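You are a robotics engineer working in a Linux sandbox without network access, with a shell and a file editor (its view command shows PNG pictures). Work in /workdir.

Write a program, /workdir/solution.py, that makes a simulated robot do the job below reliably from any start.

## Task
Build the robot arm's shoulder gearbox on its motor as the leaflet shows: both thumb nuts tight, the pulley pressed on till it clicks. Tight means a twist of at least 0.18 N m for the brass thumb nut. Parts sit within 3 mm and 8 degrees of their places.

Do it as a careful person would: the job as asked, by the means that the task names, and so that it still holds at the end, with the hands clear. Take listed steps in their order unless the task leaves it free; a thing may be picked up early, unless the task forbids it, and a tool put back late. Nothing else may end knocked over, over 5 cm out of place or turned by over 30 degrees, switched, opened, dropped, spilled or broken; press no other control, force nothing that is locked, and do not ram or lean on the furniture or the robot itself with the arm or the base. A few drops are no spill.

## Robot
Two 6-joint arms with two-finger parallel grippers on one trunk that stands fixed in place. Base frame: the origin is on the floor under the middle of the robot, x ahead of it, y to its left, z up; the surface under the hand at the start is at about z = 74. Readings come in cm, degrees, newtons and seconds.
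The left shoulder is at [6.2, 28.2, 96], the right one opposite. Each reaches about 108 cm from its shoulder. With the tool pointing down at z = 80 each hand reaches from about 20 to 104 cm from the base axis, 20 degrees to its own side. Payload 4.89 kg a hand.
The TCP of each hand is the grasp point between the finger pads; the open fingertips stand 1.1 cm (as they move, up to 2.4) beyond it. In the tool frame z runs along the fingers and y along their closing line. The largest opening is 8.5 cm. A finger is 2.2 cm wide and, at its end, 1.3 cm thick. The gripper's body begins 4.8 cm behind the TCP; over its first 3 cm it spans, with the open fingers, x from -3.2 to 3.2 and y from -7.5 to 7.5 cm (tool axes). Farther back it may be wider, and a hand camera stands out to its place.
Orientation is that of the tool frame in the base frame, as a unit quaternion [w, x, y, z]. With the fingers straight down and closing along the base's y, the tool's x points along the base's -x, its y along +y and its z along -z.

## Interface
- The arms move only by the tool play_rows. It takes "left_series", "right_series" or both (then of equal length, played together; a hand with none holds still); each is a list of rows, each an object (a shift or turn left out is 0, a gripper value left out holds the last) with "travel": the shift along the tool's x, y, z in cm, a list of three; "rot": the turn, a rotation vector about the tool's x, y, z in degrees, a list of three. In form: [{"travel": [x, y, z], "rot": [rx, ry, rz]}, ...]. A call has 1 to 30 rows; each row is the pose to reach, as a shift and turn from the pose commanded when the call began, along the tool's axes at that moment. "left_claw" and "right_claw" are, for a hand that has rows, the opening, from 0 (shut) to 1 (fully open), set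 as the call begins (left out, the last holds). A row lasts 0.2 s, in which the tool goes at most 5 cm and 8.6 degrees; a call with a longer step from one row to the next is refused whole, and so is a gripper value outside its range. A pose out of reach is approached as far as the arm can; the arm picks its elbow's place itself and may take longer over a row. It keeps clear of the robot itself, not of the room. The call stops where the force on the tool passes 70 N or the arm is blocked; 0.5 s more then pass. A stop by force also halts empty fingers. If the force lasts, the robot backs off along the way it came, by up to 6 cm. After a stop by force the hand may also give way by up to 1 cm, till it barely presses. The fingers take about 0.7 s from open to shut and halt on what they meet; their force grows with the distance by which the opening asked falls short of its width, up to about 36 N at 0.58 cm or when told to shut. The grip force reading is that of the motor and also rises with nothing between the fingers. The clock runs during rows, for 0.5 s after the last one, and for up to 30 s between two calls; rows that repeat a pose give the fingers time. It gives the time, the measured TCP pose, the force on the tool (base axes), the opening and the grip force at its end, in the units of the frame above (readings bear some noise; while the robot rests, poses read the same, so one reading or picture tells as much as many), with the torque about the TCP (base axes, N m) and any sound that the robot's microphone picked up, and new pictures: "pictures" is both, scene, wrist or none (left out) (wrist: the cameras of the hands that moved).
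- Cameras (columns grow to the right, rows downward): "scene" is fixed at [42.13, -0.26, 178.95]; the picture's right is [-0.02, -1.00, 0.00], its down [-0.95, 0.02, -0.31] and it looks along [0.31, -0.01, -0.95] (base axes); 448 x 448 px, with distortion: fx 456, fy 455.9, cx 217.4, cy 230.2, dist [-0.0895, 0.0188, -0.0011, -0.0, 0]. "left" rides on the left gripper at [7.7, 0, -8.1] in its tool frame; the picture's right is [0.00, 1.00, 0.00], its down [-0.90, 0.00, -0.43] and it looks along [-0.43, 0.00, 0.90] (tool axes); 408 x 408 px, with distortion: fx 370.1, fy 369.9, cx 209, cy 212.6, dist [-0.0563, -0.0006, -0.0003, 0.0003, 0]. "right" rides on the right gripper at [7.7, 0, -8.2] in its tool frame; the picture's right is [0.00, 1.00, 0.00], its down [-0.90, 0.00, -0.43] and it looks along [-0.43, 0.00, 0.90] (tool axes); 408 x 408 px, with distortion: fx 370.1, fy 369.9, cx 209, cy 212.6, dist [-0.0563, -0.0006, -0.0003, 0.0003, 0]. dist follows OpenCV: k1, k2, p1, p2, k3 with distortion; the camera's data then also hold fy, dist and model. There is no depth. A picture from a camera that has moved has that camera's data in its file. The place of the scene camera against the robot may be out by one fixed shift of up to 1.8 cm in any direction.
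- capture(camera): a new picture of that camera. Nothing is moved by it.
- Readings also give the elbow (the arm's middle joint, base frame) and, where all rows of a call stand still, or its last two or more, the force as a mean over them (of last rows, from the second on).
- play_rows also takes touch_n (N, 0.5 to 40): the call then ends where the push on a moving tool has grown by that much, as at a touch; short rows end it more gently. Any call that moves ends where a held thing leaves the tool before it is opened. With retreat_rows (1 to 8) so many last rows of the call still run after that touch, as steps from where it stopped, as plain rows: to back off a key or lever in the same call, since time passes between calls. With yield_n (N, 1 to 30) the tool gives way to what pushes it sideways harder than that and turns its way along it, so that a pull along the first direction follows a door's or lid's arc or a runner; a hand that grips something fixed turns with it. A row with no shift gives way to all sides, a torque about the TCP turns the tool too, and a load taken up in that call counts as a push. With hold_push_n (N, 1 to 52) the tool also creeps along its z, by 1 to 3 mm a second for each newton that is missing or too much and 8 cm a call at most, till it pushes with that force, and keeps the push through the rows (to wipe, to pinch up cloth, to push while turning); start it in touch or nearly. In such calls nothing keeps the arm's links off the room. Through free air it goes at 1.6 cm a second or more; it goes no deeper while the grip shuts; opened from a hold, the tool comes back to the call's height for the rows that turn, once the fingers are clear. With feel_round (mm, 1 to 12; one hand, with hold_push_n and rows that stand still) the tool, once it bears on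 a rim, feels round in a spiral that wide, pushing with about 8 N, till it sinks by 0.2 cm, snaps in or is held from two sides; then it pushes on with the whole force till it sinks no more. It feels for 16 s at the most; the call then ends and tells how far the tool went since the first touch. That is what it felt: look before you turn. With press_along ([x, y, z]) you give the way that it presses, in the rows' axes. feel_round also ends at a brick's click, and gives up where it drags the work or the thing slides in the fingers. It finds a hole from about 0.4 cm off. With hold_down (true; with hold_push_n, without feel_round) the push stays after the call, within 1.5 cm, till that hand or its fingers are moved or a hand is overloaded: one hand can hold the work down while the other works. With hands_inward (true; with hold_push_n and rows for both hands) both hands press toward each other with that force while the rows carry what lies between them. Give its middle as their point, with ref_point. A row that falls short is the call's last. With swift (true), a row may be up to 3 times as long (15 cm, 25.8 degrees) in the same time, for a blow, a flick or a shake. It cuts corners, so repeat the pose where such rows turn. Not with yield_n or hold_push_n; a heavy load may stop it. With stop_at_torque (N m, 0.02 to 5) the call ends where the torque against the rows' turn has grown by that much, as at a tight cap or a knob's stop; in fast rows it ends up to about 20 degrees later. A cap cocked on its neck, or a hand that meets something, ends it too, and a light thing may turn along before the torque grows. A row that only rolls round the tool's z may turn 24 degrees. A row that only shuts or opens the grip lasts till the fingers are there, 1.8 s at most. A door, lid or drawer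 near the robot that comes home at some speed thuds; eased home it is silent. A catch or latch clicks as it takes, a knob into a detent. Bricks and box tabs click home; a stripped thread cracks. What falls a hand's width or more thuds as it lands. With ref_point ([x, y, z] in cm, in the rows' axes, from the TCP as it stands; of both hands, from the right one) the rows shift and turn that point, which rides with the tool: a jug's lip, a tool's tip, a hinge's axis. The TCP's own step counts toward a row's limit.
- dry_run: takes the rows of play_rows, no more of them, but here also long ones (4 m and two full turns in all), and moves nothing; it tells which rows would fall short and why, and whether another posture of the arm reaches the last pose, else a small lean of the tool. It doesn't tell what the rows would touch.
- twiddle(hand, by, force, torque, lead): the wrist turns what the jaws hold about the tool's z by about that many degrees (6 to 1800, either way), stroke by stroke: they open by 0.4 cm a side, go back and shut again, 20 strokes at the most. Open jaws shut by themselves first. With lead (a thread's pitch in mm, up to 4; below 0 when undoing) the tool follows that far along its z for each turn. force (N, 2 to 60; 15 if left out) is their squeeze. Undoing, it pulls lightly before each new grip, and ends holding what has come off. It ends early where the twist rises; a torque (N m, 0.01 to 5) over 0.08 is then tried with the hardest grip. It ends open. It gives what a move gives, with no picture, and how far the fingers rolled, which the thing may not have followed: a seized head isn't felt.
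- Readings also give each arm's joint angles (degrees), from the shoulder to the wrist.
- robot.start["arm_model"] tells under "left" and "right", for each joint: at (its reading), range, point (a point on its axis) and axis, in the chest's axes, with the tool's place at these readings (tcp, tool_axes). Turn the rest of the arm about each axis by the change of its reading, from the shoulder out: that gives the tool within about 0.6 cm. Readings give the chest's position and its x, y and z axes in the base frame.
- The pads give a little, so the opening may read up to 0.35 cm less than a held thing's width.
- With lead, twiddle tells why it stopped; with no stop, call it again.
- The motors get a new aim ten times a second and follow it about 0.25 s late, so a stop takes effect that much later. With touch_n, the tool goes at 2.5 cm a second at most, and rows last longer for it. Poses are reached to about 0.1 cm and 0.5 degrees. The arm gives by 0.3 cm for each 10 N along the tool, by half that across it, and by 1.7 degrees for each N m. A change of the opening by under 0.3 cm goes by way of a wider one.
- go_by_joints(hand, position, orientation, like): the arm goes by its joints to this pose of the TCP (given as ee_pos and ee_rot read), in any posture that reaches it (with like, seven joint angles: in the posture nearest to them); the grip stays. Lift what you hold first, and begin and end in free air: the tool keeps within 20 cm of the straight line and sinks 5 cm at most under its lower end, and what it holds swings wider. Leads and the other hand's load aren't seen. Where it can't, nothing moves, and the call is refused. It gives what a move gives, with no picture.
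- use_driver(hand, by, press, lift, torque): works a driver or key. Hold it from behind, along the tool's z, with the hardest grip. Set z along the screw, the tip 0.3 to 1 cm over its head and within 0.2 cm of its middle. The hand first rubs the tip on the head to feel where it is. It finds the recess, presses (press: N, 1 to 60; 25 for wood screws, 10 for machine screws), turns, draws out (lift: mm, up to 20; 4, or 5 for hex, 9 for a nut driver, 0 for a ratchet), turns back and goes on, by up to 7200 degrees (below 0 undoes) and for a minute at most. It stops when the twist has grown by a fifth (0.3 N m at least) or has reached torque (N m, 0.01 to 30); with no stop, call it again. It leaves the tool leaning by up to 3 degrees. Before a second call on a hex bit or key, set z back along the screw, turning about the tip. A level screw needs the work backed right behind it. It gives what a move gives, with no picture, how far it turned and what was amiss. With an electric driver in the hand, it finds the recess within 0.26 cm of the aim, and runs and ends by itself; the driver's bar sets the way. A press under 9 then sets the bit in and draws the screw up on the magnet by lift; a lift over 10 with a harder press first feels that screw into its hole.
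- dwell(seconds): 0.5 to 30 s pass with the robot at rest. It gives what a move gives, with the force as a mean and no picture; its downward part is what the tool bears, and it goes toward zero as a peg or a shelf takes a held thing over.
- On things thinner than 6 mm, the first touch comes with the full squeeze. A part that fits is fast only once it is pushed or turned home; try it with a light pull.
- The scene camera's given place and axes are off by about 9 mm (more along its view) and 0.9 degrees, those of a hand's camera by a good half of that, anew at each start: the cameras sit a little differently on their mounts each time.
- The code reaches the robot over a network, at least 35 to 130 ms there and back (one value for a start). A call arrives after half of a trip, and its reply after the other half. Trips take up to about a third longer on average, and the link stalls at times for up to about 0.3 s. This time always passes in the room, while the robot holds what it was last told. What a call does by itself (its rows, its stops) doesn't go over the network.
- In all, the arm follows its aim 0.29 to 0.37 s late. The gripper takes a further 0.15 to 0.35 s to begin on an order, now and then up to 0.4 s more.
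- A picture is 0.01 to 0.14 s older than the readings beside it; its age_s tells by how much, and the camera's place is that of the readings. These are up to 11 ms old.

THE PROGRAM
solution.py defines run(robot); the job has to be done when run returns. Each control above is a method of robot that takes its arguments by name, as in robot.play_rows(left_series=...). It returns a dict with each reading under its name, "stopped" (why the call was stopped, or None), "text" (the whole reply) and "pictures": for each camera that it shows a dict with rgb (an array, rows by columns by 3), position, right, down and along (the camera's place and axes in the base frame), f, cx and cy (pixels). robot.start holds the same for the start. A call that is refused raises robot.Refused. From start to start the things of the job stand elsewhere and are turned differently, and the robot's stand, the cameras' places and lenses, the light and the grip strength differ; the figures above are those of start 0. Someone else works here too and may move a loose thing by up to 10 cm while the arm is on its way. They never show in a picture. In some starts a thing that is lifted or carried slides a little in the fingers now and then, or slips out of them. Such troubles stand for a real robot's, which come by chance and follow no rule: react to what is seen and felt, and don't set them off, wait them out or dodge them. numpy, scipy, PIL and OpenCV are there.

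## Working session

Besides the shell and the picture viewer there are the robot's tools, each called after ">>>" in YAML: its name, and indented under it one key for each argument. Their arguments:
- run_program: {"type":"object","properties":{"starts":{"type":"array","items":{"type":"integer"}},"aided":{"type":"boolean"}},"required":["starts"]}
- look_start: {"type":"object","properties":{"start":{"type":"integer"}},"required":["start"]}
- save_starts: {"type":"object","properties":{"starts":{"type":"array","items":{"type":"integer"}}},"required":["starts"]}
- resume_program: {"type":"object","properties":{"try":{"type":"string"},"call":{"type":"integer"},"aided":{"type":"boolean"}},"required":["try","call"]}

Start 0 reads:
time: 0.0
left_ee_pos: [69.63, 29.7, 101.68]
left_ee_rot: [0.0, 0.0, 1.0, 0.0]
left_force: [-0.6, 0.2, -0.2]
left_ft_torque: [0.03, -0.02, 0.01]
left_grip_width: 8.51
left_grasp_force: 0.1
left_joint angles: [-1.0, 21.3, 0.0, 83.0, 104.4, 90.0, -1.0]
left_elbow: [21.38, 41.36, 135.68]
right_ee_pos: [68.69, -30.66, 103.01]
right_ee_rot: [0.0, 0.0, 1.0, 0.0]
right_force: [-0.1, 0.8, -0.2]
right_ft_torque: [-0.01, 0.02, -0.01]
right_grip_width: 8.54
right_grasp_force: 0.1
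right_joint angles: [-1.9, 19.4, 0.0, 83.7, 103.1, 90.0, -1.9]
right_elbow: [20.03, -41.63, 136.04]
chest position: [-0.01, 0.0, 95.99]
chest axes: [[1.0, 0.0, 0.0], [0.0, 1.0, 0.0], [0.0, 0.0, 1.0]]
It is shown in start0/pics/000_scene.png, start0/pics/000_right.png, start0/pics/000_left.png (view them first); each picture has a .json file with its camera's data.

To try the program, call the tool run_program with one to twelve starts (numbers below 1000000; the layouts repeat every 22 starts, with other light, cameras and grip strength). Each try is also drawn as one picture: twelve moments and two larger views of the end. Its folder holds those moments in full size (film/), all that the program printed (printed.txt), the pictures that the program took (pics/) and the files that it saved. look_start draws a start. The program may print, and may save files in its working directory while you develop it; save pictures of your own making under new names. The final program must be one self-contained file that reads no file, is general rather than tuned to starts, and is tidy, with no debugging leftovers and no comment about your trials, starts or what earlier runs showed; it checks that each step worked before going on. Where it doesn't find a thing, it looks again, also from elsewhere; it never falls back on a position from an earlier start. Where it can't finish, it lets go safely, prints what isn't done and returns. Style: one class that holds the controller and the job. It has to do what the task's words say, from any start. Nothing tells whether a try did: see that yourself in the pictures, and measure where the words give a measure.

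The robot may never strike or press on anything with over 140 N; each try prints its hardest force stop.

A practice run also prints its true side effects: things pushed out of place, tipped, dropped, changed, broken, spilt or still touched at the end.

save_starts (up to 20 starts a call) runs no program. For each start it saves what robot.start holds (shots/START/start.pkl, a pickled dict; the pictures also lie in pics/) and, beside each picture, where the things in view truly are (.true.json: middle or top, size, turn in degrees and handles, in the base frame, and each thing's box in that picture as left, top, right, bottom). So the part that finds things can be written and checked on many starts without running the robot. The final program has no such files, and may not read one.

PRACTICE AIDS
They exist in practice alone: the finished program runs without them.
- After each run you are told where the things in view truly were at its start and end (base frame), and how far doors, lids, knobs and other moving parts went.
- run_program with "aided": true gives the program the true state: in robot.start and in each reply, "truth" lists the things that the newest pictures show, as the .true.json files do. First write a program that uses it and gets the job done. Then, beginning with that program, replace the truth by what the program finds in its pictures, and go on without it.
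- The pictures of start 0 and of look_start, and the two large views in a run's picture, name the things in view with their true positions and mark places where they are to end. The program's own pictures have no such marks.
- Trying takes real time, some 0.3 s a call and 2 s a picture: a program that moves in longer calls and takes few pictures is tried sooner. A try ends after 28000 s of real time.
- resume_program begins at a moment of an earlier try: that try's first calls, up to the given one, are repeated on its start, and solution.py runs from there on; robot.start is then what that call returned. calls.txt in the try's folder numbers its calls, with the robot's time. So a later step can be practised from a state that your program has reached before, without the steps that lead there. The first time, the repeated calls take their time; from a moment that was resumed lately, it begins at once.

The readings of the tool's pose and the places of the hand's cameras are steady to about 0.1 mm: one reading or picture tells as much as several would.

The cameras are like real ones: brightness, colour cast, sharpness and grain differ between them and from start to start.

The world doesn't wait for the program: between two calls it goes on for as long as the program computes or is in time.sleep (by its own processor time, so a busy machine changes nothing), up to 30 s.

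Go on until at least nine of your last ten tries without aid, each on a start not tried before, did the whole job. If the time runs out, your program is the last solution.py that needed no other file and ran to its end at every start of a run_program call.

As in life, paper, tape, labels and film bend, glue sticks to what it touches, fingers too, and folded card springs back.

```bash
cd /workdir; ls -laR . | head -50; cat start0/pics/*.json
```

```text
.:
total 16
drwxr-xr-x  4 agent agent 4096 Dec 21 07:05 .
drwxr-xr-x 22 root  root  4096 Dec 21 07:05 ..
drwxr-xr-x  2 agent agent 4096 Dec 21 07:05 pics
drwxr-xr-x  3 agent agent 4096 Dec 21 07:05 start0

./pics:
total 8
drwxr-xr-x 2 agent agent 4096 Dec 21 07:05 .
drwxr-xr-x 4 agent agent 4096 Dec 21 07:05 ..

./start0:
total 12
drwxr-xr-x 3 agent agent 4096 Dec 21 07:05 .
drwxr-xr-x 4 agent agent 4096 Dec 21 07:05 ..
drwxr-xr-x 2 agent agent 4096 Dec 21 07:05 pics

./start0/pics:
total 652
drwxr-xr-x 2 agent agent   4096 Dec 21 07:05 .
drwxr-xr-x 3 agent agent   4096 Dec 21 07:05 ..
-rw-r--r-- 1 agent agent    274 Jan  1  1970 000_left.json
-rw-r--r-- 1 agent agent 192809 Jan  1  1970 000_left.png
-rw-r--r-- 1 agent agent    275 Jan  1  1970 000_right.json
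-rw-r--r-- 1 agent agent 175078 Jan  1  1970 000_right.png
-rw-r--r-- 1 agent agent    271 Jan  1  1970 000_scene.json
-rw-r--r-- 1 agent agent 273810 Jan  1  1970 000_scene.png
{"position": [62.13, 29.69, 109.76], "right": [0.0001, 1.0, -0.0014], "down": [0.9024, 0.0005, 0.4308], "along": [0.4308, -0.0012, -0.9024], "f": 370.1, "cx": 209.0, "cy": 212.6, "fy": 369.9, "dist": [-0.0563, -0.0006, -0.0003, 0.0003, 0], "model": "radial", "age_s": 0.041}{"position": [60.95, -30.7, 111.07], "right": [-0.0002, 1.0, -0.0014], "down": [0.9024, 0.0007, 0.4308], "along": [0.4308, -0.0011, -0.9024], "f": 370.1, "cx": 209.0, "cy": 212.6, "fy": 369.9, "dist": [-0.0563, -0.0006, -0.0003, 0.0003, 0], "model": "radial", "age_s": 0.026}{"position": [42.13, -0.26, 178.95], "right": [-0.0189, -0.9998, 0.0], "down": [-0.9509, 0.0179, -0.309], "along": [0.309, -0.0058, -0.951], "f": 456.0, "cx": 217.4, "cy": 230.2, "fy": 455.9, "dist": [-0.0895, 0.0188, -0.0011, -0.0, 0], "model": "radial", "age_s": 0.072}
```

View /workdir/start0/pics/000_scene.png

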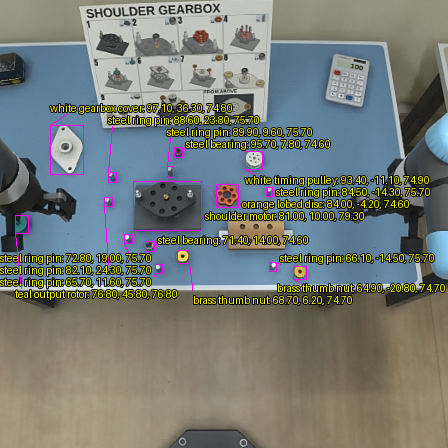

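View /workdir/start0/pics/000_right.png

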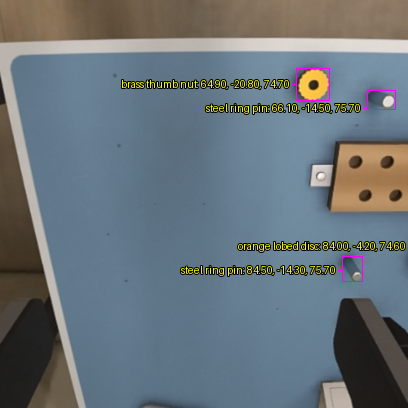

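View /workdir/start0/pics/000_left.png

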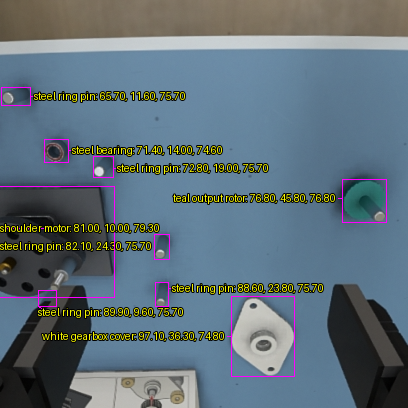

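>>> save_starts:
  starts: [0,1,2,3,4,5,6,7,8,9,10,11,12,13,14,15,16,17,18,19]

```text
shots/0: start.pkl, pics/000_scene.true.json, pics/000_right.true.json, pics/000_left.true.json
shots/1: start.pkl, pics/000_scene.true.json, pics/000_right.true.json, pics/000_left.true.json
shots/2: start.pkl, pics/000_scene.true.json, pics/000_right.true.json, pics/000_left.true.json
shots/3: start.pkl, pics/000_scene.true.json, pics/000_right.true.json, pics/000_left.true.json
shots/4: start.pkl, pics/000_scene.true.json, pics/000_right.true.json, pics/000_left.true.json
shots/5: start.pkl, pics/000_scene.true.json, pics/000_right.true.json, pics/000_left.true.json
shots/6: start.pkl, pics/000_scene.true.json, pics/000_right.true.json, pics/000_left.true.json
shots/7: start.pkl, pics/000_scene.true.json, pics/000_right.true.json, pics/000_left.true.json
shots/8: start.pkl, pics/000_scene.true.json, pics/000_right.true.json, pics/000_left.true.json
shots/9: start.pkl, pics/000_scene.true.json, pics/000_right.true.json, pics/000_left.true.json
shots/10: start.pkl, pics/000_scene.true.json, pics/000_right.true.json, pics/000_left.true.json
shots/11: start.pkl, pics/000_scene.true.json, pics/000_right.true.json, pics/000_left.true.json
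shots/12: start.pkl, pics/000_scene.true.json, pics/000_right.true.json, pics/000_left.true.json
shots/13: start.pkl, pics/000_scene.true.json, pics/000_right.true.json, pics/000_left.true.json
shots/14: start.pkl, pics/000_scene.true.json, pics/000_right.true.json, pics/000_left.true.json
shots/15: start.pkl, pics/000_scene.true.json, pics/000_right.true.json, pics/000_left.true.json
shots/16: start.pkl, pics/000_scene.true.json, pics/000_right.true.json, pics/000_left.true.json
shots/17: start.pkl, pics/000_scene.true.json, pics/000_right.true.json, pics/000_left.true.json
shots/18: start.pkl, pics/000_scene.true.json, pics/000_right.true.json, pics/000_left.true.json
shots/19: start.pkl, pics/000_scene.true.json, pics/000_right.true.json, pics/000_left.true.json
```

```bash
cd /workdir; ls shots/0 shots/0/pics; cat shots/0/pics/*scene*.true.json; nproc; free -g; python -c "import cv2, scipy, numpy; print(cv2.__version__, scipy.__version__, numpy.__version__)"; pip list 2>/dev/null
```

```text
shots/0:
pics
start.pkl

shots/0/pics:
000_left.json
000_left.png
000_left.true.json
000_right.json
000_right.png
000_right.true.json
000_scene.json
000_scene.png
000_scene.true.json
{"time_s": 0.0, "things": [{"name": "steel bearing", "centre": [95.7, 7.8, 74.6], "size": [2.0, 2.0, 1.3], "yaw": 27.0, "tilt": 0, "foot_top_z": [74.0, 75.3], "box": [174, 147, 182, 157]}, {"name": "steel bearing", "centre": [71.4, 14.0, 74.6], "size": [2.0, 2.0, 1.3], "yaw": -114.0, "tilt": 0, "foot_top_z": [74.0, 75.3], "box": [145, 241, 154, 251]}, {"name": "orange lobed disc", "centre": [84.0, -4.2, 74.6], "size": [5.1, 5.6, 1.2], "yaw": 109.0, "tilt": 0, "foot_top_z": [74.0, 75.2], "box": [216, 184, 238, 207]}, {"name": "steel ring pin", "centre": [72.8, 19.0, 75.7], "size": [1.2, 1.2, 3.4], "yaw":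 -64.0, "tilt": 0, "foot_top_z": [74.0, 77.4], "box": [124, 234, 132, 243]}, {"name": "steel ring pin", "centre": [84.5, -14.3, 75.7], "size": [1.2, 1.2, 3.4], "yaw": 155.0, "tilt": 0, "foot_top_z": [74.0, 77.4], "box": [266, 187, 272, 196]}, {"name": "steel ring pin", "centre": [82.1, 24.3, 75.7], "size": [1.2, 1.2, 3.4], "yaw": 122.0, "tilt": 0, "foot_top_z": [74.0, 77.4], "box": [104, 197, 112, 206]}, {"name": "steel ring pin", "centre": [89.9, 9.6, 75.7], "size": [1.2, 1.2, 3.4], "yaw": 145.0, "tilt": 0, "foot_top_z": [74.0, 77.4], "box": [167, 166, 173, 177]}, {"name": "steel ring pin", "centre": [88.6, 23.8, 75.7], "size": [1.2, 1.2, 3.4], "yaw": 51.0, "tilt": 0, "foot_top_z": [74.0, 77.4], "box": [108, 172, 116, 182]}, {"name": "steel ring pin", "centre": [66.1, -14.5, 75.7], "size": [1.2, 1.2, 3.4], "yaw": -22.0, "tilt": 0, "foot_top_z": [74.0, 77.4], "box": [269, 262, 276, 271]}, {"name": "steel ring pin", "centre": [65.7, 11.6, 75.7], "size": [1.2, 1.2, 3.4], "yaw": -71.0, "tilt": 0, "foot_top_z": [74.0, 77.4], "box": [155, 264, 162, 273]}, {"name": "teal output rotor", "centre": [76.8, 45.8, 76.8], "size": [4.4, 4.4, 5.5], "yaw": 6.0, "tilt": 0, "foot_top_z": [74.0, 79.5], "box": [15, 215, 28, 233]}, {"name": "white gearbox cover", "centre": [97.1, 36.3, 74.8], "size": [14.0, 8.2, 1.6], "yaw": 15.0, "tilt": 0, "foot_top_z": [74.0, 75.6], "box": [50, 125, 83, 174]}, {"name": "brass thumb nut", "centre": [64.9, -20.8, 74.7], "size": [2.8, 2.8, 1.4], "yaw": 109.0, "tilt": 0, "foot_top_z": [74.0, 75.4], "box": [293, 266, 306, 279]}, {"name": "brass thumb nut", "centre": [68.7, 6.2, 74.7], "size": [2.8, 2.8, 1.4], "yaw": -94.0, "tilt": 0, "foot_top_z": [74.0, 75.4], "box": [177, 250, 189, 263]}, {"name": "white timing pulley", "centre": [93.4, -11.1, 74.9], "size":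 [4.2, 4.2, 1.8], "yaw": -168.0, "tilt": 0, "foot_top_z": [74.0, 75.8], "box": [245, 151, 262, 169]}, {"name": "shoulder motor", "centre": [81.0, 10.0, 79.3], "size": [16.0, 11.2, 10.7], "yaw": -90.0, "tilt": 0, "foot_top_z": [74.0, 84.7], "box": [133, 181, 201, 230]}]}2
               total        used        free      shared  buff/cache   available
Mem:               3           0           3           0           0           3
Swap:              0           0           0
4.12.0 1.16.1 2.3.5
```

```bash
cd /workdir; python -c "
import pickle, json
s=pickle.load(open('shots/0/start.pkl','rb'))
for k,v in s.items():
    if k!='pictures': print(k, ':', v)
for k,v in s['pictures'].items():
    print(k, {a:(b if a!='rgb' else b.shape) for a,b in v.items()})
"
python - <<'E'
from PIL import Image
im=Image.open('/workdir/shots/0/pics/000_scene.png'); print(im.size)
im.crop((60,0,300,140)).resize((1440,840),Image.LANCZOS).save('/tmp/a.png')
ims=[Image.open(f'/workdir/shots/{i}/pics/000_scene.png').crop((0,0,448,330)) for i in range(20)]
W=Image.new('RGB',(448*4,330*5))
for i,m in enumerate(ims): W.paste(m,(i%4*448,i//4*330))
W.save('/tmp/b.png')
E
```

```text
stopped : None
text : time: 0.0
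left_ee_pos: [69.63, 29.7, 101.68]
left_ee_rot: [0.0, 0.0, 1.0, 0.0]
left_force: [-0.6, 0.2, -0.2]
left_ft_torque: [0.03, -0.02, 0.01]
left_grip_width: 8.51
left_grasp_force: 0.1
left_joint angles: [-1.0, 21.3, 0.0, 83.0, 104.4, 90.0, -1.0]
left_elbow: [21.38, 41.36, 135.68]
right_ee_pos: [68.69, -30.66, 103.01]
right_ee_rot: [0.0, 0.0, 1.0, 0.0]
right_force: [-0.1, 0.8, -0.2]
right_ft_torque: [-0.01, 0.02, -0.01]
right_grip_width: 8.54
right_grasp_force: 0.1
right_joint angles: [-1.9, 19.4, 0.0, 83.7, 103.1, 90.0, -1.9]
right_elbow: [20.03, -41.63, 136.04]
chest position: [-0.01, 0.0, 95.99]
chest axes: [[1.0, 0.0, 0.0], [0.0, 1.0, 0.0], [0.0, 0.0, 1.0]]
time : 0.0
left_ee_pos : [69.63, 29.7, 101.68]
left_ee_rot : [0.0, 0.0, 1.0, 0.0]
left_force : [-0.6, 0.2, -0.2]
left_ft_torque : [0.03, -0.02, 0.01]
left_grip_width : 8.51
left_grasp_force : 0.1
left_joint angles : [-1.0, 21.3, 0.0, 83.0, 104.4, 90.0, -1.0]
left_elbow : [21.38, 41.36, 135.68]
right_ee_pos : [68.69, -30.66, 103.01]
right_ee_rot : [0.0, 0.0, 1.0, 0.0]
right_force : [-0.1, 0.8, -0.2]
right_ft_torque : [-0.01, 0.02, -0.01]
right_grip_width : 8.54
right_grasp_force : 0.1
right_joint angles : [-1.9, 19.4, 0.0, 83.7, 103.1, 90.0, -1.9]
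right_elbow : [20.03, -41.63, 136.04]
chest position : [-0.01, 0.0, 95.99]
chest axes : [[1.0, 0.0, 0.0], [0.0, 1.0, 0.0], [0.0, 0.0, 1.0]]
arm_model : {'left': {'at': [-1.0, 21.3, 0.0, 83.05, 104.36, 89.98, -1.0], 'range': [[-170.0, 170.0], [-95.0, 112.0], [0.0, 0.0], [2.0, 164.0], [-66.0, 273.0], [-170.0, 170.0], [-175.0, 175.0]], 'point': [[6.0, 42.0, 0.0], [6.24, 28.2, 0.0], [6.24, 28.2, 0.0], [21.45, 41.57, 39.6], [59.42, 42.23, 29.88], [59.64, 29.54, 29.88], [69.64, 29.71, 19.88]], 'axis': [[0.0, 0.0, -1.0], [-0.0175, 0.9998, 0.0], [0.0, 0.0, 0.0], [-0.0175, 0.9998, 0.0], [0.0175, -0.9998, 0.0], [0.9998, 0.0175, 0.0001], [-0.0001, 0.0003, 1.0]], 'slides': [False, False, False, False, False, False, False], 'tcp': [69.64, 29.7, 5.68], 'tool_axes': [[-1.0, 0.0, -0.0001], [0.0, 1.0, -0.0003], [0.0001, -0.0003, -1.0]]}, 'right': {'at': [-1.9, 19.37, 0.0, 83.72, 103.09, 90.01, -1.9], 'range': [[-170.0, 170.0], [-95.0, 112.0], [0.0, 0.0], [2.0, 164.0], [-66.0, 273.0], [-170.0, 170.0], [-175.0, 175.0]], 'point': [[6.0, -42.0, 0.0], [6.46, -28.21, 0.0], [6.46, -28.21, 0.0], [20.11, -41.77, 40.09], [58.27, -43.03, 31.22], [58.69, -30.34, 31.22], [68.69, -30.67, 21.22]], 'axis': [[0.0, 0.0, 1.0], [0.0331, 0.9995, 0.0], [0.0, 0.0, 0.0], [0.0331, 0.9995, 0.0], [-0.0331, -0.9995, 0.0], [-0.9995, 0.0331, 0.0], [0.0, -0.0001, -1.0]], 'slides': [False, False, False, False, False, False, False], 'tcp': [68.69, -30.67, 7.01], 'tool_axes': [[-1.0, 0.0, 0.0], [0.0, 1.0, -0.0001], [0.0, -0.0001, -1.0]]}}
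scene {'position': array([ 42.13,  -0.26, 178.95]), 'right': array([-0.0189, -0.9998,  0.    ]), 'down': array([-0.9509,  0.0179, -0.309 ]), 'along': array([ 0.309 , -0.0058, -0.951 ]), 'f': 456.0, 'cx': 217.4, 'cy': 230.2, 'fy': 455.9, 'dist': array([-0.0895,  0.0188, -0.0011, -0.    ,  0.    ]), 'model': 'radial', 'age_s': 0.072, 'rgb': (448, 448, 3)}
right {'position': array([ 60.95, -30.7 , 111.07]), 'right': array([-2.0e-04,  1.0e+00, -1.4e-03]), 'down': array([9.024e-01, 7.000e-04, 4.308e-01]), 'along': array([ 0.4308, -0.0011, -0.9024]), 'f': 370.1, 'cx': 209.0, 'cy': 212.6, 'fy': 369.9, 'dist': array([-0.0563, -0.0006, -0.0003,  0.0003,  0.    ]), 'model': 'radial', 'age_s': 0.026, 'rgb': (408, 408, 3)}
left {'position': array([ 62.13,  29.69, 109.76]), 'right': array([ 1.0e-04,  1.0e+00, -1.4e-03]), 'down': array([9.024e-01, 5.000e-04, 4.308e-01]), 'along': array([ 0.4308, -0.0012, -0.9024]), 'f': 370.1, 'cx': 209.0, 'cy': 212.6, 'fy': 369.9, 'dist': array([-0.0563, -0.0006, -0.0003,  0.0003,  0.    ]), 'model': 'radial', 'age_s': 0.041, 'rgb': (408, 408, 3)}
(448, 448)
```

View /tmp/a.png

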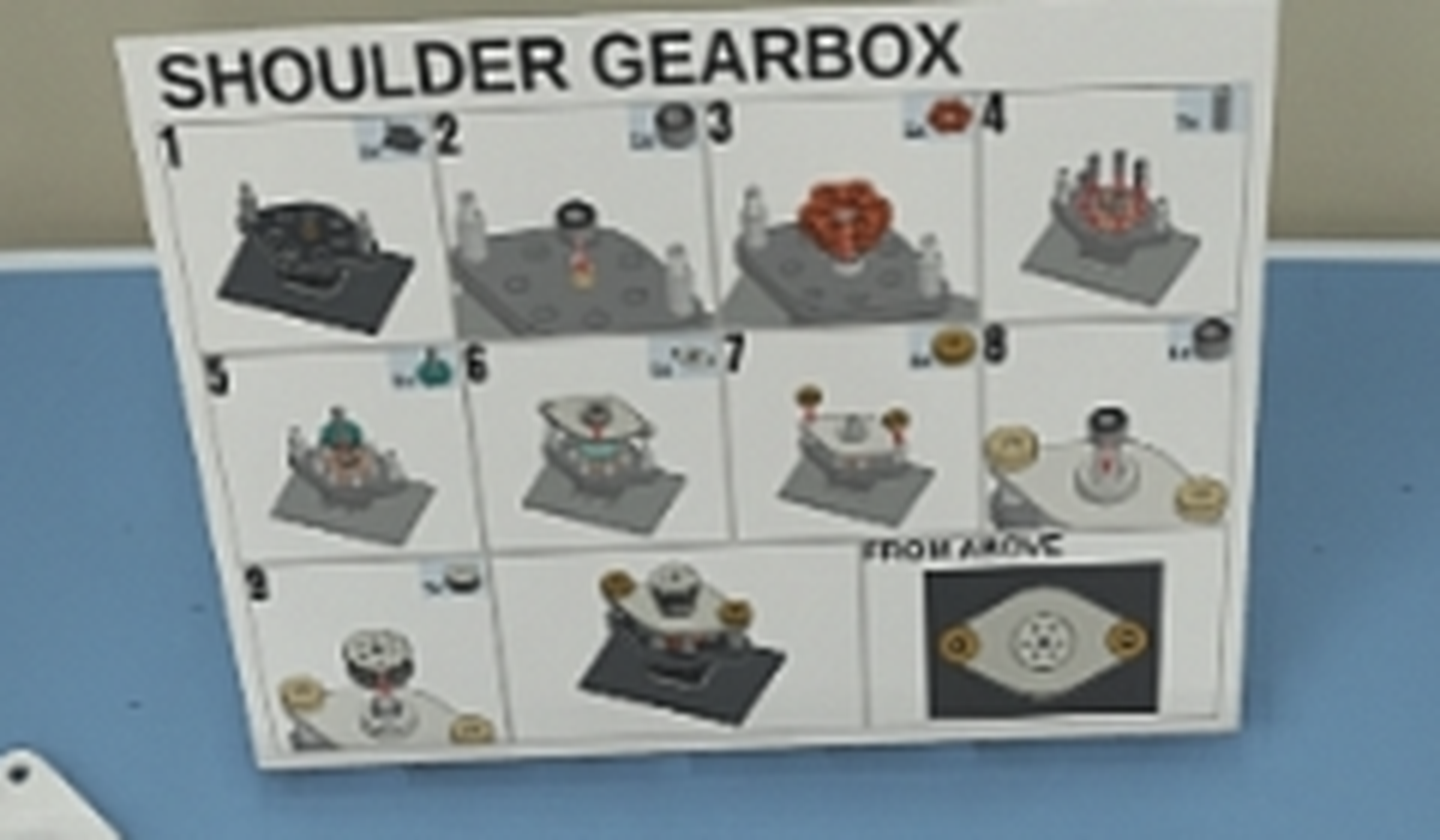

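View /tmp/b.png

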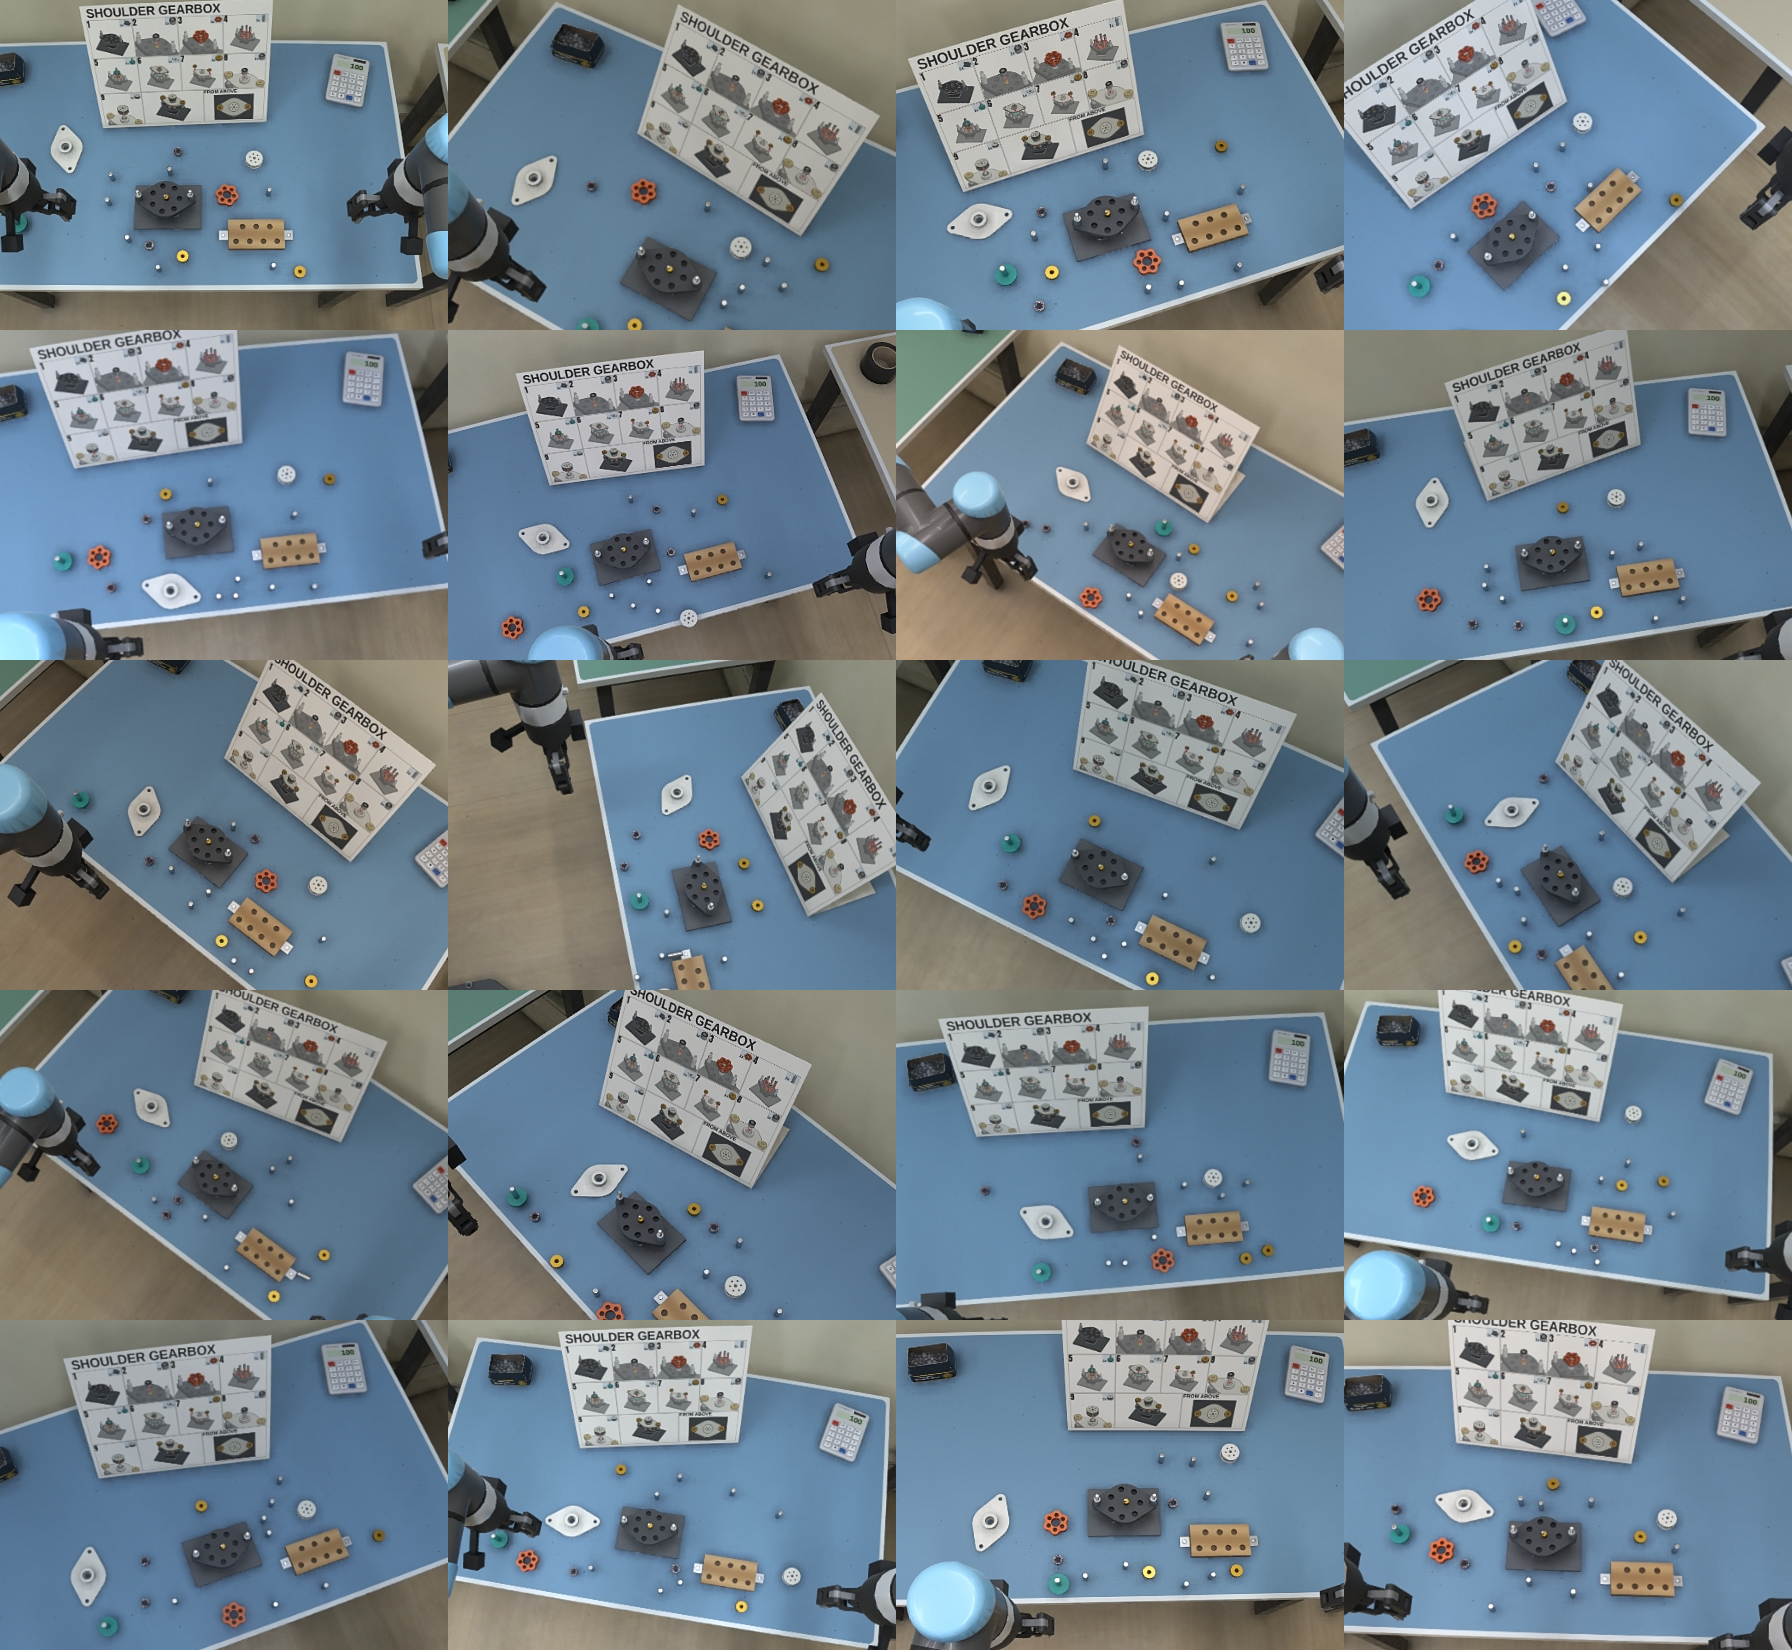

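>>> save_starts:
  starts: [20,21,22,23,24,25,26,27,28,29,30,31,32,33,34,35,36,37,38,39]

```text
shots/20: start.pkl, pics/000_scene.true.json, pics/000_right.true.json, pics/000_left.true.json
shots/21: start.pkl, pics/000_scene.true.json, pics/000_right.true.json, pics/000_left.true.json
shots/22: start.pkl, pics/000_scene.true.json, pics/000_right.true.json, pics/000_left.true.json
shots/23: start.pkl, pics/000_scene.true.json, pics/000_right.true.json, pics/000_left.true.json
shots/24: start.pkl, pics/000_scene.true.json, pics/000_right.true.json, pics/000_left.true.json
shots/25: start.pkl, pics/000_scene.true.json, pics/000_right.true.json, pics/000_left.true.json
shots/26: start.pkl, pics/000_scene.true.json, pics/000_right.true.json, pics/000_left.true.json
shots/27: start.pkl, pics/000_scene.true.json, pics/000_right.true.json, pics/000_left.true.json
shots/28: start.pkl, pics/000_scene.true.json, pics/000_right.true.json, pics/000_left.true.json
shots/29: start.pkl, pics/000_scene.true.json, pics/000_right.true.json, pics/000_left.true.json
shots/30: start.pkl, pics/000_scene.true.json, pics/000_right.true.json, pics/000_left.true.json
shots/31: start.pkl, pics/000_scene.true.json, pics/000_right.true.json, pics/000_left.true.json
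shots/32: start.pkl, pics/000_scene.true.json, pics/000_right.true.json, pics/000_left.true.json
shots/33: start.pkl, pics/000_scene.true.json, pics/000_right.true.json, pics/000_left.true.json
shots/34: start.pkl, pics/000_scene.true.json, pics/000_right.true.json, pics/000_left.true.json
shots/35: start.pkl, pics/000_scene.true.json, pics/000_right.true.json, pics/000_left.true.json
shots/36: start.pkl, pics/000_scene.true.json, pics/000_right.true.json, pics/000_left.true.json
shots/37: start.pkl, pics/000_scene.true.json, pics/000_right.true.json, pics/000_left.true.json
shots/38: start.pkl, pics/000_scene.true.json, pics/000_right.true.json, pics/000_left.true.json
shots/39: start.pkl, pics/000_scene.true.json, pics/000_right.true.json, pics/000_left.true.json
```

```bash
cd /workdir; python - <<'E'
import json,pickle
for i in range(24):
    T={}
    for c in ['scene','left','right']:
        for t in json.load(open(f'shots/{i}/pics/000_{c}.true.json'))['things']:
            T[(t['name'],tuple(t['centre']))]=t
    s=pickle.load(open(f'shots/{i}/start.pkl','rb'))
    print(i,len(T),s['left_ee_pos'],s['left_ee_rot'],s['right_ee_pos'],s['right_ee_rot'],s['pictures']['scene']['position'],s['chest position'])
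    print('   ',' '.join(f"{t['name'].split()[-1][:3]}({t['centre'][0]:.0f},{t['centre'][1]:.0f}{',T%s'%t['tilt'] if t['tilt'] else ''}{',y%d,z%s'%(t['yaw'],t['foot_top_z']) if 'motor' in t['name'] else ''})" for t in T.values()))
E
```

```text
0 16 [69.63, 29.7, 101.68] [0.0, 0.0, 1.0, 0.0] [68.69, -30.66, 103.01] [0.0, 0.0, 1.0, 0.0] [ 42.13  -0.26 178.95] [-0.01, 0.0, 95.99]
    bea(96,8) bea(71,14) dis(84,-4) pin(73,19) pin(84,-14) pin(82,24) pin(90,10) pin(89,24) pin(66,-14) pin(66,12) rot(77,46) cov(97,36) nut(65,-21) nut(69,6) pul(93,-11) mot(81,10,y-90,z[74.0, 84.7])
1 16 [62.4, 15.95, 105.89] [0.0, 0.0, 1.0, 0.0] [51.09, -23.02, 110.26] [0.0, 0.0, 1.0, 0.0] [ 55.16 -14.41 175.24] [0.01, 0.01, 95.99]
    bea(91,24) bea(66,-7) dis(95,14) pin(93,-16) pin(90,-21) pin(78,-34) pin(81,-12) pin(98,0) pin(86,-14) pin(74,-32,T90) rot(64,8) cov(86,36) nut(69,1) nut(98,-26) pul(94,-10) mot(81,0,y-90,z[74.0, 84.7])
2 16 [58.84, 40.74, 100.1] [0.0, 0.0, 1.0, 0.0] [55.07, -10.22, 109.66] [0.001, 0.0, 1.0, 0.001] [ 44.7   28.3  173.61] [-0.0, -0.01, 96.0]
    bea(93,27) bea(74,33) dis(76,10) pin(88,30) pin(70,11) pin(69,-7) pin(84,3) pin(85,-15) pin(100,11) pin(69,5) rot(82,37) cov(95,40) nut(97,-15) nut(80,28) pul(98,2) mot(86,15,y-90,z[74.0, 84.7])
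3 15 [66.53, 40.25, 109.44] [0.0, 0.0, 1.0, 0.0] [53.41, -16.96, 110.02] [0.0, 0.0, 1.0, 0.001] [ 59.08  18.31 174.25] [0.0, -0.0, 95.99]
    bea(85,-4) bea(89,24) dis(92,9) pin(62,2) pin(79,-10) pin(89,-12) pin(70,6) pin(90,-5) pin(90,18) pin(68,-2) rot(88,30) cov(73,32) nut(66,10) nut(64,-21) pul(90,-20)
4 16 [54.96, 11.08, 109.6] [0.0, 0.0, 1.0, 0.0] [64.54, -46.9, 107.53] [0.0, 0.001, 1.0, 0.0] [ 52.23  -4.73 175.21] [0.0, -0.01, 96.01]
    bea(70,16) bea(86,7) dis(78,19) pin(66,-20) pin(68,-13) pin(93,-9) pin(65,-12) pin(65,-8) pin(82,-28) pin(65,-30) rot(77,27) cov(68,2) nut(91,-38) nut(91,2) pul(93,-28) mot(81,-5,y-90,z[74.0, 84.7])
5 16 [55.51, 7.81, 102.77] [0.0, 0.0, 1.0, 0.0] [57.16, -36.32, 106.72] [0.0, 0.0, 1.0, 0.0] [ 51.96  -1.12 175.74] [0.01, 0.01, 96.0]
    bea(79,-12) bea(91,-11) dis(71,31) pin(88,-20) pin(72,6) pin(65,-4) pin(67,-33) pin(68,1) pin(73,-4) pin(96,-5) rot(80,16) cov(91,19) nut(89,-28) nut(70,13) pul(62,-11) mot(81,0,y-90,z[74.0, 84.7])
6 16 [54.54, 12.96, 102.3] [0.0, 0.0, 1.0, 0.0] [60.9, -43.02, 104.43] [0.0, 0.0, 1.0, 0.0] [ 30.18 -31.48 207.18] [-0.02, 0.0, 96.02]
    bea(75,22) bea(72,28) dis(66,1) pin(69,-12) pin(92,-32) pin(81,14) pin(71,-7) pin(88,-35) pin(87,-11) pin(78,-38) rot(92,-3) cov(90,25) nut(86,-28) nut(92,-13) pul(82,-14) mot(81,0,y-90,z[74.0, 84.7])
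7 15 [50.48, 24.36, 110.9] [0.0, 0.0, 1.0, 0.0] [53.03, -18.2, 105.43] [0.0, 0.0, 1.0, 0.0] [ 45.83  10.85 178.07] [0.03, 0.01, 96.0]
    bea(72,20) bea(74,30) dis(82,39) pin(86,-11) pin(72,-17) pin(78,22) pin(69,-10) pin(85,-4) pin(87,25) pin(82,26) rot(71,9) cov(107,37) nut(73,2) nut(100,5) pul(100,-8)
8 16 [55.99, 2.8, 102.01] [0.0, 0.0, 1.0, 0.0] [61.24, -50.42, 106.25] [0.0, 0.0, 1.0, 0.0] [ 51.21 -30.25 174.11] [0.0, -0.02, 96.01]
    bea(91,-12) bea(70,4) dis(84,-20) pin(80,-39) pin(73,-12) pin(68,-10) pin(72,-1) pin(90,-6) pin(64,-26) pin(64,-30) rot(72,29) cov(80,14) nut(71,-42) nut(66,-21) pul(90,-31) mot(81,-5,y-90,z[74.0, 84.7])
9 16 [61.8, 33.11, 107.76] [0.0, 0.0, 1.0, 0.0] [64.68, -22.29, 108.36] [0.0, 0.0, 1.0, 0.0] [ 68.33 -19.08 173.3 ] [-0.01, -0.0, 96.0]
    bea(74,34) bea(69,26) dis(92,29) pin(67,-2) pin(82,-17) pin(87,-2) pin(77,2,T99) pin(77,12) pin(73,2) pin(87,-11) rot(71,16) cov(87,44) nut(98,21) nut(98,9) pul(72,-7) mot(86,15,y-90,z[74.0, 84.7])
10 16 [71.52, 35.95, 102.09] [0.0, 0.0, 1.0, 0.0] [59.98, -20.85, 103.92] [0.0, 0.0, 1.0, 0.0] [ 62.94  -9.73 180.81] [0.0, -0.01, 95.99]
    bea(77,-2) bea(74,24) dis(73,15) pin(88,-10) pin(70,-4) pin(100,-16) pin(74,6) pin(74,-7) pin(76,-27) pin(72,-0) rot(83,27) cov(94,38) nut(97,12) nut(70,-15) pul(90,-30) mot(86,5,y-90,z[74.0, 84.7])
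11 16 [53.54, 16.59, 106.17] [0.0, 0.0, 1.0, 0.0] [57.23, -33.28, 106.5] [0.0, 0.0, 1.0, 0.0] [ 61.28 -22.21 173.34] [-0.0, -0.0, 96.0]
    bea(69,-1) bea(93,36) dis(68,25) pin(100,-10) pin(70,17) pin(70,7) pin(80,-3) pin(95,15) pin(72,14) pin(80,-14) rot(69,38) cov(82,32) nut(65,3) nut(89,-10) pul(92,2) mot(81,10,y-90,z[74.0, 84.7])
12 16 [60.52, 34.17, 108.07] [0.0, 0.0, 1.0, 0.0] [61.74, -27.66, 108.84] [0.0, 0.0, 1.0, 0.0] [ 48.75  -9.91 210.1 ] [0.01, 0.01, 96.01]
    bea(67,20) bea(72,20) dis(77,48) pin(97,4) pin(92,6) pin(72,12) pin(88,-3) pin(65,-0) pin(68,24) pin(75,-16,T90) rot(73,33) cov(88,41) nut(67,-14) nut(82,-18) pul(92,19) mot(81,15,y-90,z[74.0, 84.7])
13 16 [55.18, 9.78, 109.53] [0.0, 0.0, 1.0, 0.0] [53.68, -36.86, 107.7] [0.0, 0.0, 1.0, 0.0] [ 55.08 -31.7  173.48] [-0.01, 0.0, 96.01]
    bea(93,-10) bea(67,18) dis(64,-9) pin(69,-33) pin(88,-32) pin(94,-16) pin(84,-16) pin(69,-18) pin(65,-4) pin(85,-33) rot(67,25) cov(83,16) nut(64,7) nut(93,-4) pul(86,-22) mot(81,0,y-90,z[74.0, 84.7])
14 15 [62.26, 21.88, 109.26] [0.0, 0.0, 1.0, 0.0] [53.09, -33.34, 109.7] [0.0, 0.0, 1.0, 0.0] [ 65.36   0.42 176.09] [0.0, -0.01, 95.99]
    bea(93,28) bea(102,-10) dis(72,-13) pin(98,-10) pin(86,-29) pin(72,-4) pin(78,-12) pin(73,-0) pin(89,-35) pin(90,-20) rot(72,15) cov(84,14) nut(73,-38) nut(71,-33) pul(91,-27)
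15 16 [54.38, 13.54, 102.84] [0.0, 0.0, 1.0, 0.0] [67.13, -37.59, 105.3] [0.0, 0.0, 1.0, -0.001] [ 53.44  -6.35 175.08] [-0.0, -0.0, 96.01]
    bea(72,-11) bea(75,8) dis(79,33) pin(72,-2) pin(71,-6) pin(90,-11) pin(69,-12) pin(99,11) pin(95,-17) pin(83,-29) rot(75,14) cov(95,23) nut(92,-26) nut(89,-16) pul(109,-17) mot(86,5,y-90,z[74.0, 84.7])
16 16 [59.86, 26.74, 105.48] [0.0, 0.0, 1.0, 0.0] [50.91, -23.48, 106.05] [0.0, 0.0, 1.0, 0.0] [ 60.37  14.83 178.49] [-0.0, 0.01, 96.0]
    bea(90,22) bea(81,25) dis(72,7) pin(86,-7) pin(98,-14) pin(79,19) pin(71,-14) pin(93,-10) pin(71,-2) pin(90,-7) rot(79,34) cov(92,36) nut(78,-31) nut(98,6) pul(89,-18) mot(86,5,y-90,z[74.0, 84.7])
17 16 [70.68, 33.82, 103.06] [0.0, 0.0, 1.0, 0.0] [65.8, -27.39, 109.12] [0.0, 0.0, 1.0, 0.0] [ 56.14   2.34 175.82] [0.01, 0.0, 95.99]
    bea(68,27) bea(73,2) dis(69,39) pin(96,5) pin(90,10) pin(67,5) pin(70,1) pin(69,22) pin(94,-9) pin(91,-22) rot(73,47) cov(81,30) nut(66,-15) nut(96,20) pul(76,-26) mot(81,10,y-90,z[74.0, 84.7])
18 16 [52.57, 19.46, 102.23] [0.0, 0.0, 1.0, 0.0] [55.44, -34.16, 103.33] [0.0, 0.0, 1.0, 0.0] [ 46.99   4.55 173.82] [0.0, 0.01, 95.99]
    bea(83,-11) bea(70,14) dis(79,15) pin(94,-9) pin(68,0) pin(93,-16) pin(84,-19) pin(66,-18) pin(64,-13) pin(66,9) rot(65,14) cov(79,30) nut(67,-5) nut(67,-24) pul(95,-25) mot(81,0,y-90,z[74.0, 84.7])
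19 16 [63.13, 32.26, 107.12] [0.0, 0.0, 1.0, 0.0] [59.69, -22.34, 100.69] [0.0, 0.0, 1.0, 0.0] [ 48.64   6.85 169.55] [-0.01, -0.01, 96.0]
    bea(81,27) bea(94,44) dis(84,32) pin(77,13) pin(95,11) pin(96,-0) pin(75,4) pin(96,16) pin(72,20) pin(86,-18) rot(88,42) cov(95,28) nut(88,-11) nut(101,9) pul(93,-17) mot(86,10,y-90,z[74.0, 84.7])
20 16 [57.4, 26.01, 101.45] [0.0, 0.0, 1.0, 0.0] [56.46, -21.86, 110.73] [0.0, 0.0, 1.0, 0.0] [ 58.1   26.59 178.02] [0.01, 0.01, 96.0]
    bea(87,30) bea(81,23) dis(74,30) pin(70,4) pin(92,-1) pin(79,-25) pin(97,-13) pin(83,-12) pin(86,-15) pin(70,-4) rot(87,24) cov(88,45) nut(72,17) nut(92,-9) pul(94,-22) mot(86,10,y-90,z[74.0, 84.7])
21 14 [66.89, 21.29, 101.25] [0.0, 0.0, 1.0, 0.0] [68.32, -37.17, 105.04] [0.0, 0.0, 1.0, -0.001] [ 58.9  -22.36 176.66] [-0.0, 0.01, 96.0]
    bea(91,29) bea(67,18) dis(78,15) pin(95,-37) pin(88,-28) pin(81,-28) pin(68,-34) pin(81,-18) rot(96,3) cov(93,15) nut(95,-5) nut(86,-18) pul(68,-13) mot(81,-5,y-90,z[74.0, 84.7])
22 16 [65.8, 32.72, 107.23] [0.0, 0.0, 1.0, 0.0] [52.53, -19.59, 103.42] [0.0, 0.0, 1.0, 0.0] [ 6.1420e+01 -1.4000e-01  1.8038e+02] [-0.02, 0.01, 96.0]
    bea(96,8) bea(71,14) dis(84,-4) pin(73,19) pin(84,-14) pin(82,24) pin(90,10) pin(89,24) pin(66,-14) pin(66,12) rot(77,46) cov(97,36) nut(65,-21) nut(69,6) pul(93,-11) mot(81,10,y-90,z[74.0, 84.7])
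23 16 [65.64, 26.83, 106.26] [0.0, 0.0, 1.0, 0.0] [63.36, -36.73, 103.18] [0.001, 0.0, 1.0, -0.002] [ 45.34  -8.94 173.83] [0.0, -0.01, 96.0]
    bea(91,24) bea(66,-7) dis(95,14) pin(93,-16) pin(90,-21) pin(78,-34) pin(81,-12) pin(98,0) pin(86,-14) pin(74,-32,T90) rot(64,8) cov(86,36) nut(69,1) nut(98,-26) pul(94,-10) mot(81,0,y-90,z[74.0, 84.7])
```

```bash
mkdir -p /workdir/dev; cd /workdir; cat > dev/base.py <<'E'
import numpy as np, cv2, pickle, json
from scipy.spatial.transform import Rotation as Rot

def quat2R(q): return Rot.from_quat([q[1],q[2],q[3],q[0]]).as_matrix()
def R2quat(R):
    q=Rot.from_matrix(R).as_quat(); return [float(q[3]),float(q[0]),float(q[1]),float(q[2])]
def rz(a): return Rot.from_euler('z',a,degrees=True).as_matrix()
def ry(a): return Rot.from_euler('y',a,degrees=True).as_matrix()
def rx(a): return Rot.from_euler('x',a,degrees=True).as_matrix()
DOWN=np.diag([-1.,1,-1])
def down(yaw=0,pitch=0): return rz(yaw)@ry(pitch)@DOWN

class Base:
    def __init__(s,robot):
        s.r=robot; s.last=robot.start; s.n=0; s.log=[]
    def pose(s,h): return np.array(s.last[h+'_ee_pos'],float),quat2R(s.last[h+'_ee_rot'])
    def move(s,h,p,R=None,step=4.5,claw=None,hold=0,**kw):
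        p0,R0=s.pose(h)
        if R is None: R=R0
        d=R0.T@(np.array(p,float)-p0); w=Rot.from_matrix(R0.T@R).as_rotvec(degrees=True)
        n=int(max(1,np.ceil(np.linalg.norm(d)/step),np.ceil(np.linalg.norm(w)/8.0)))
        rows=[{'travel':(d*k/n).tolist(),'rot':(w*k/n).tolist()} for k in range(1,n+1)]
        rows+=[rows[-1]]*hold
        a={h+'_series':rows}
        if claw is not None: a[h+'_claw']=claw
        s.last=s.r.play_rows(**a,**kw)
        if s.last['stopped']: print('stopped',s.last['stopped'])
        return s.last
    def snap(s,h,name):
        o=s.r.capture(camera=h)
        pic=o['pictures'][h]
        d=dict(name=name,hand=h,pic=pic,truth=o.get('truth'),read={k:v for k,v in o.items() if k not in('pictures','truth')},last={k:v for k,v in s.last.items() if k not in('pictures','truth')})
        s.log.append(d)
        cv2.imwrite(f'x_{name}.png',pic['rgb'][:,:,::-1])
        return d
    def look(s,h,target,dist,yaw=0,pitch=0):
        R=down(yaw,pitch)
        along=R@np.array([-0.43,0,0.903]); c=np.array(target)-along*dist
        p=c-R@np.array([7.7,0,-8.1])
        s.move(h,p,R,hold=2)
    def save(s): pickle.dump(s.log,open('log.pkl','wb'))
E
cat dev/base.py > solution.py; cat >> solution.py <<'E'

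def run(robot):
    b=Base(robot)
    print(robot.start.get('truth'))
    h='left'
    b.move(h,[70,20,102])
    b.look(h,[112,10,88],36,0,-35); d=b.snap(h,'leaf0'); print(d['read'])
    for i,(y,z,x) in enumerate([(21,94,114),(10,94,114),(-1,94,114),(21,86,111),(10,86,111),(-1,86,111),(21,79,108),(10,79,108),(-1,79,108)]):
        b.look(h,[x,y,z],22,0,-32); b.snap(h,f'leaf{i+1}'); print(b.last['left_ee_pos'],b.last['left_force'])
    b.move(h,[80,10,102],down())
    b.look(h,[81,10,82],22,0,0); b.snap(h,'motor0')
    b.look(h,[81,10,82],22,0,25); b.snap(h,'motor1')
    b.look(h,[81,10,82],24,0,-35); b.snap(h,'motor2')
    b.move(h,[80,10,102],down())
    b.save()
E
```

```text
(no output)
```

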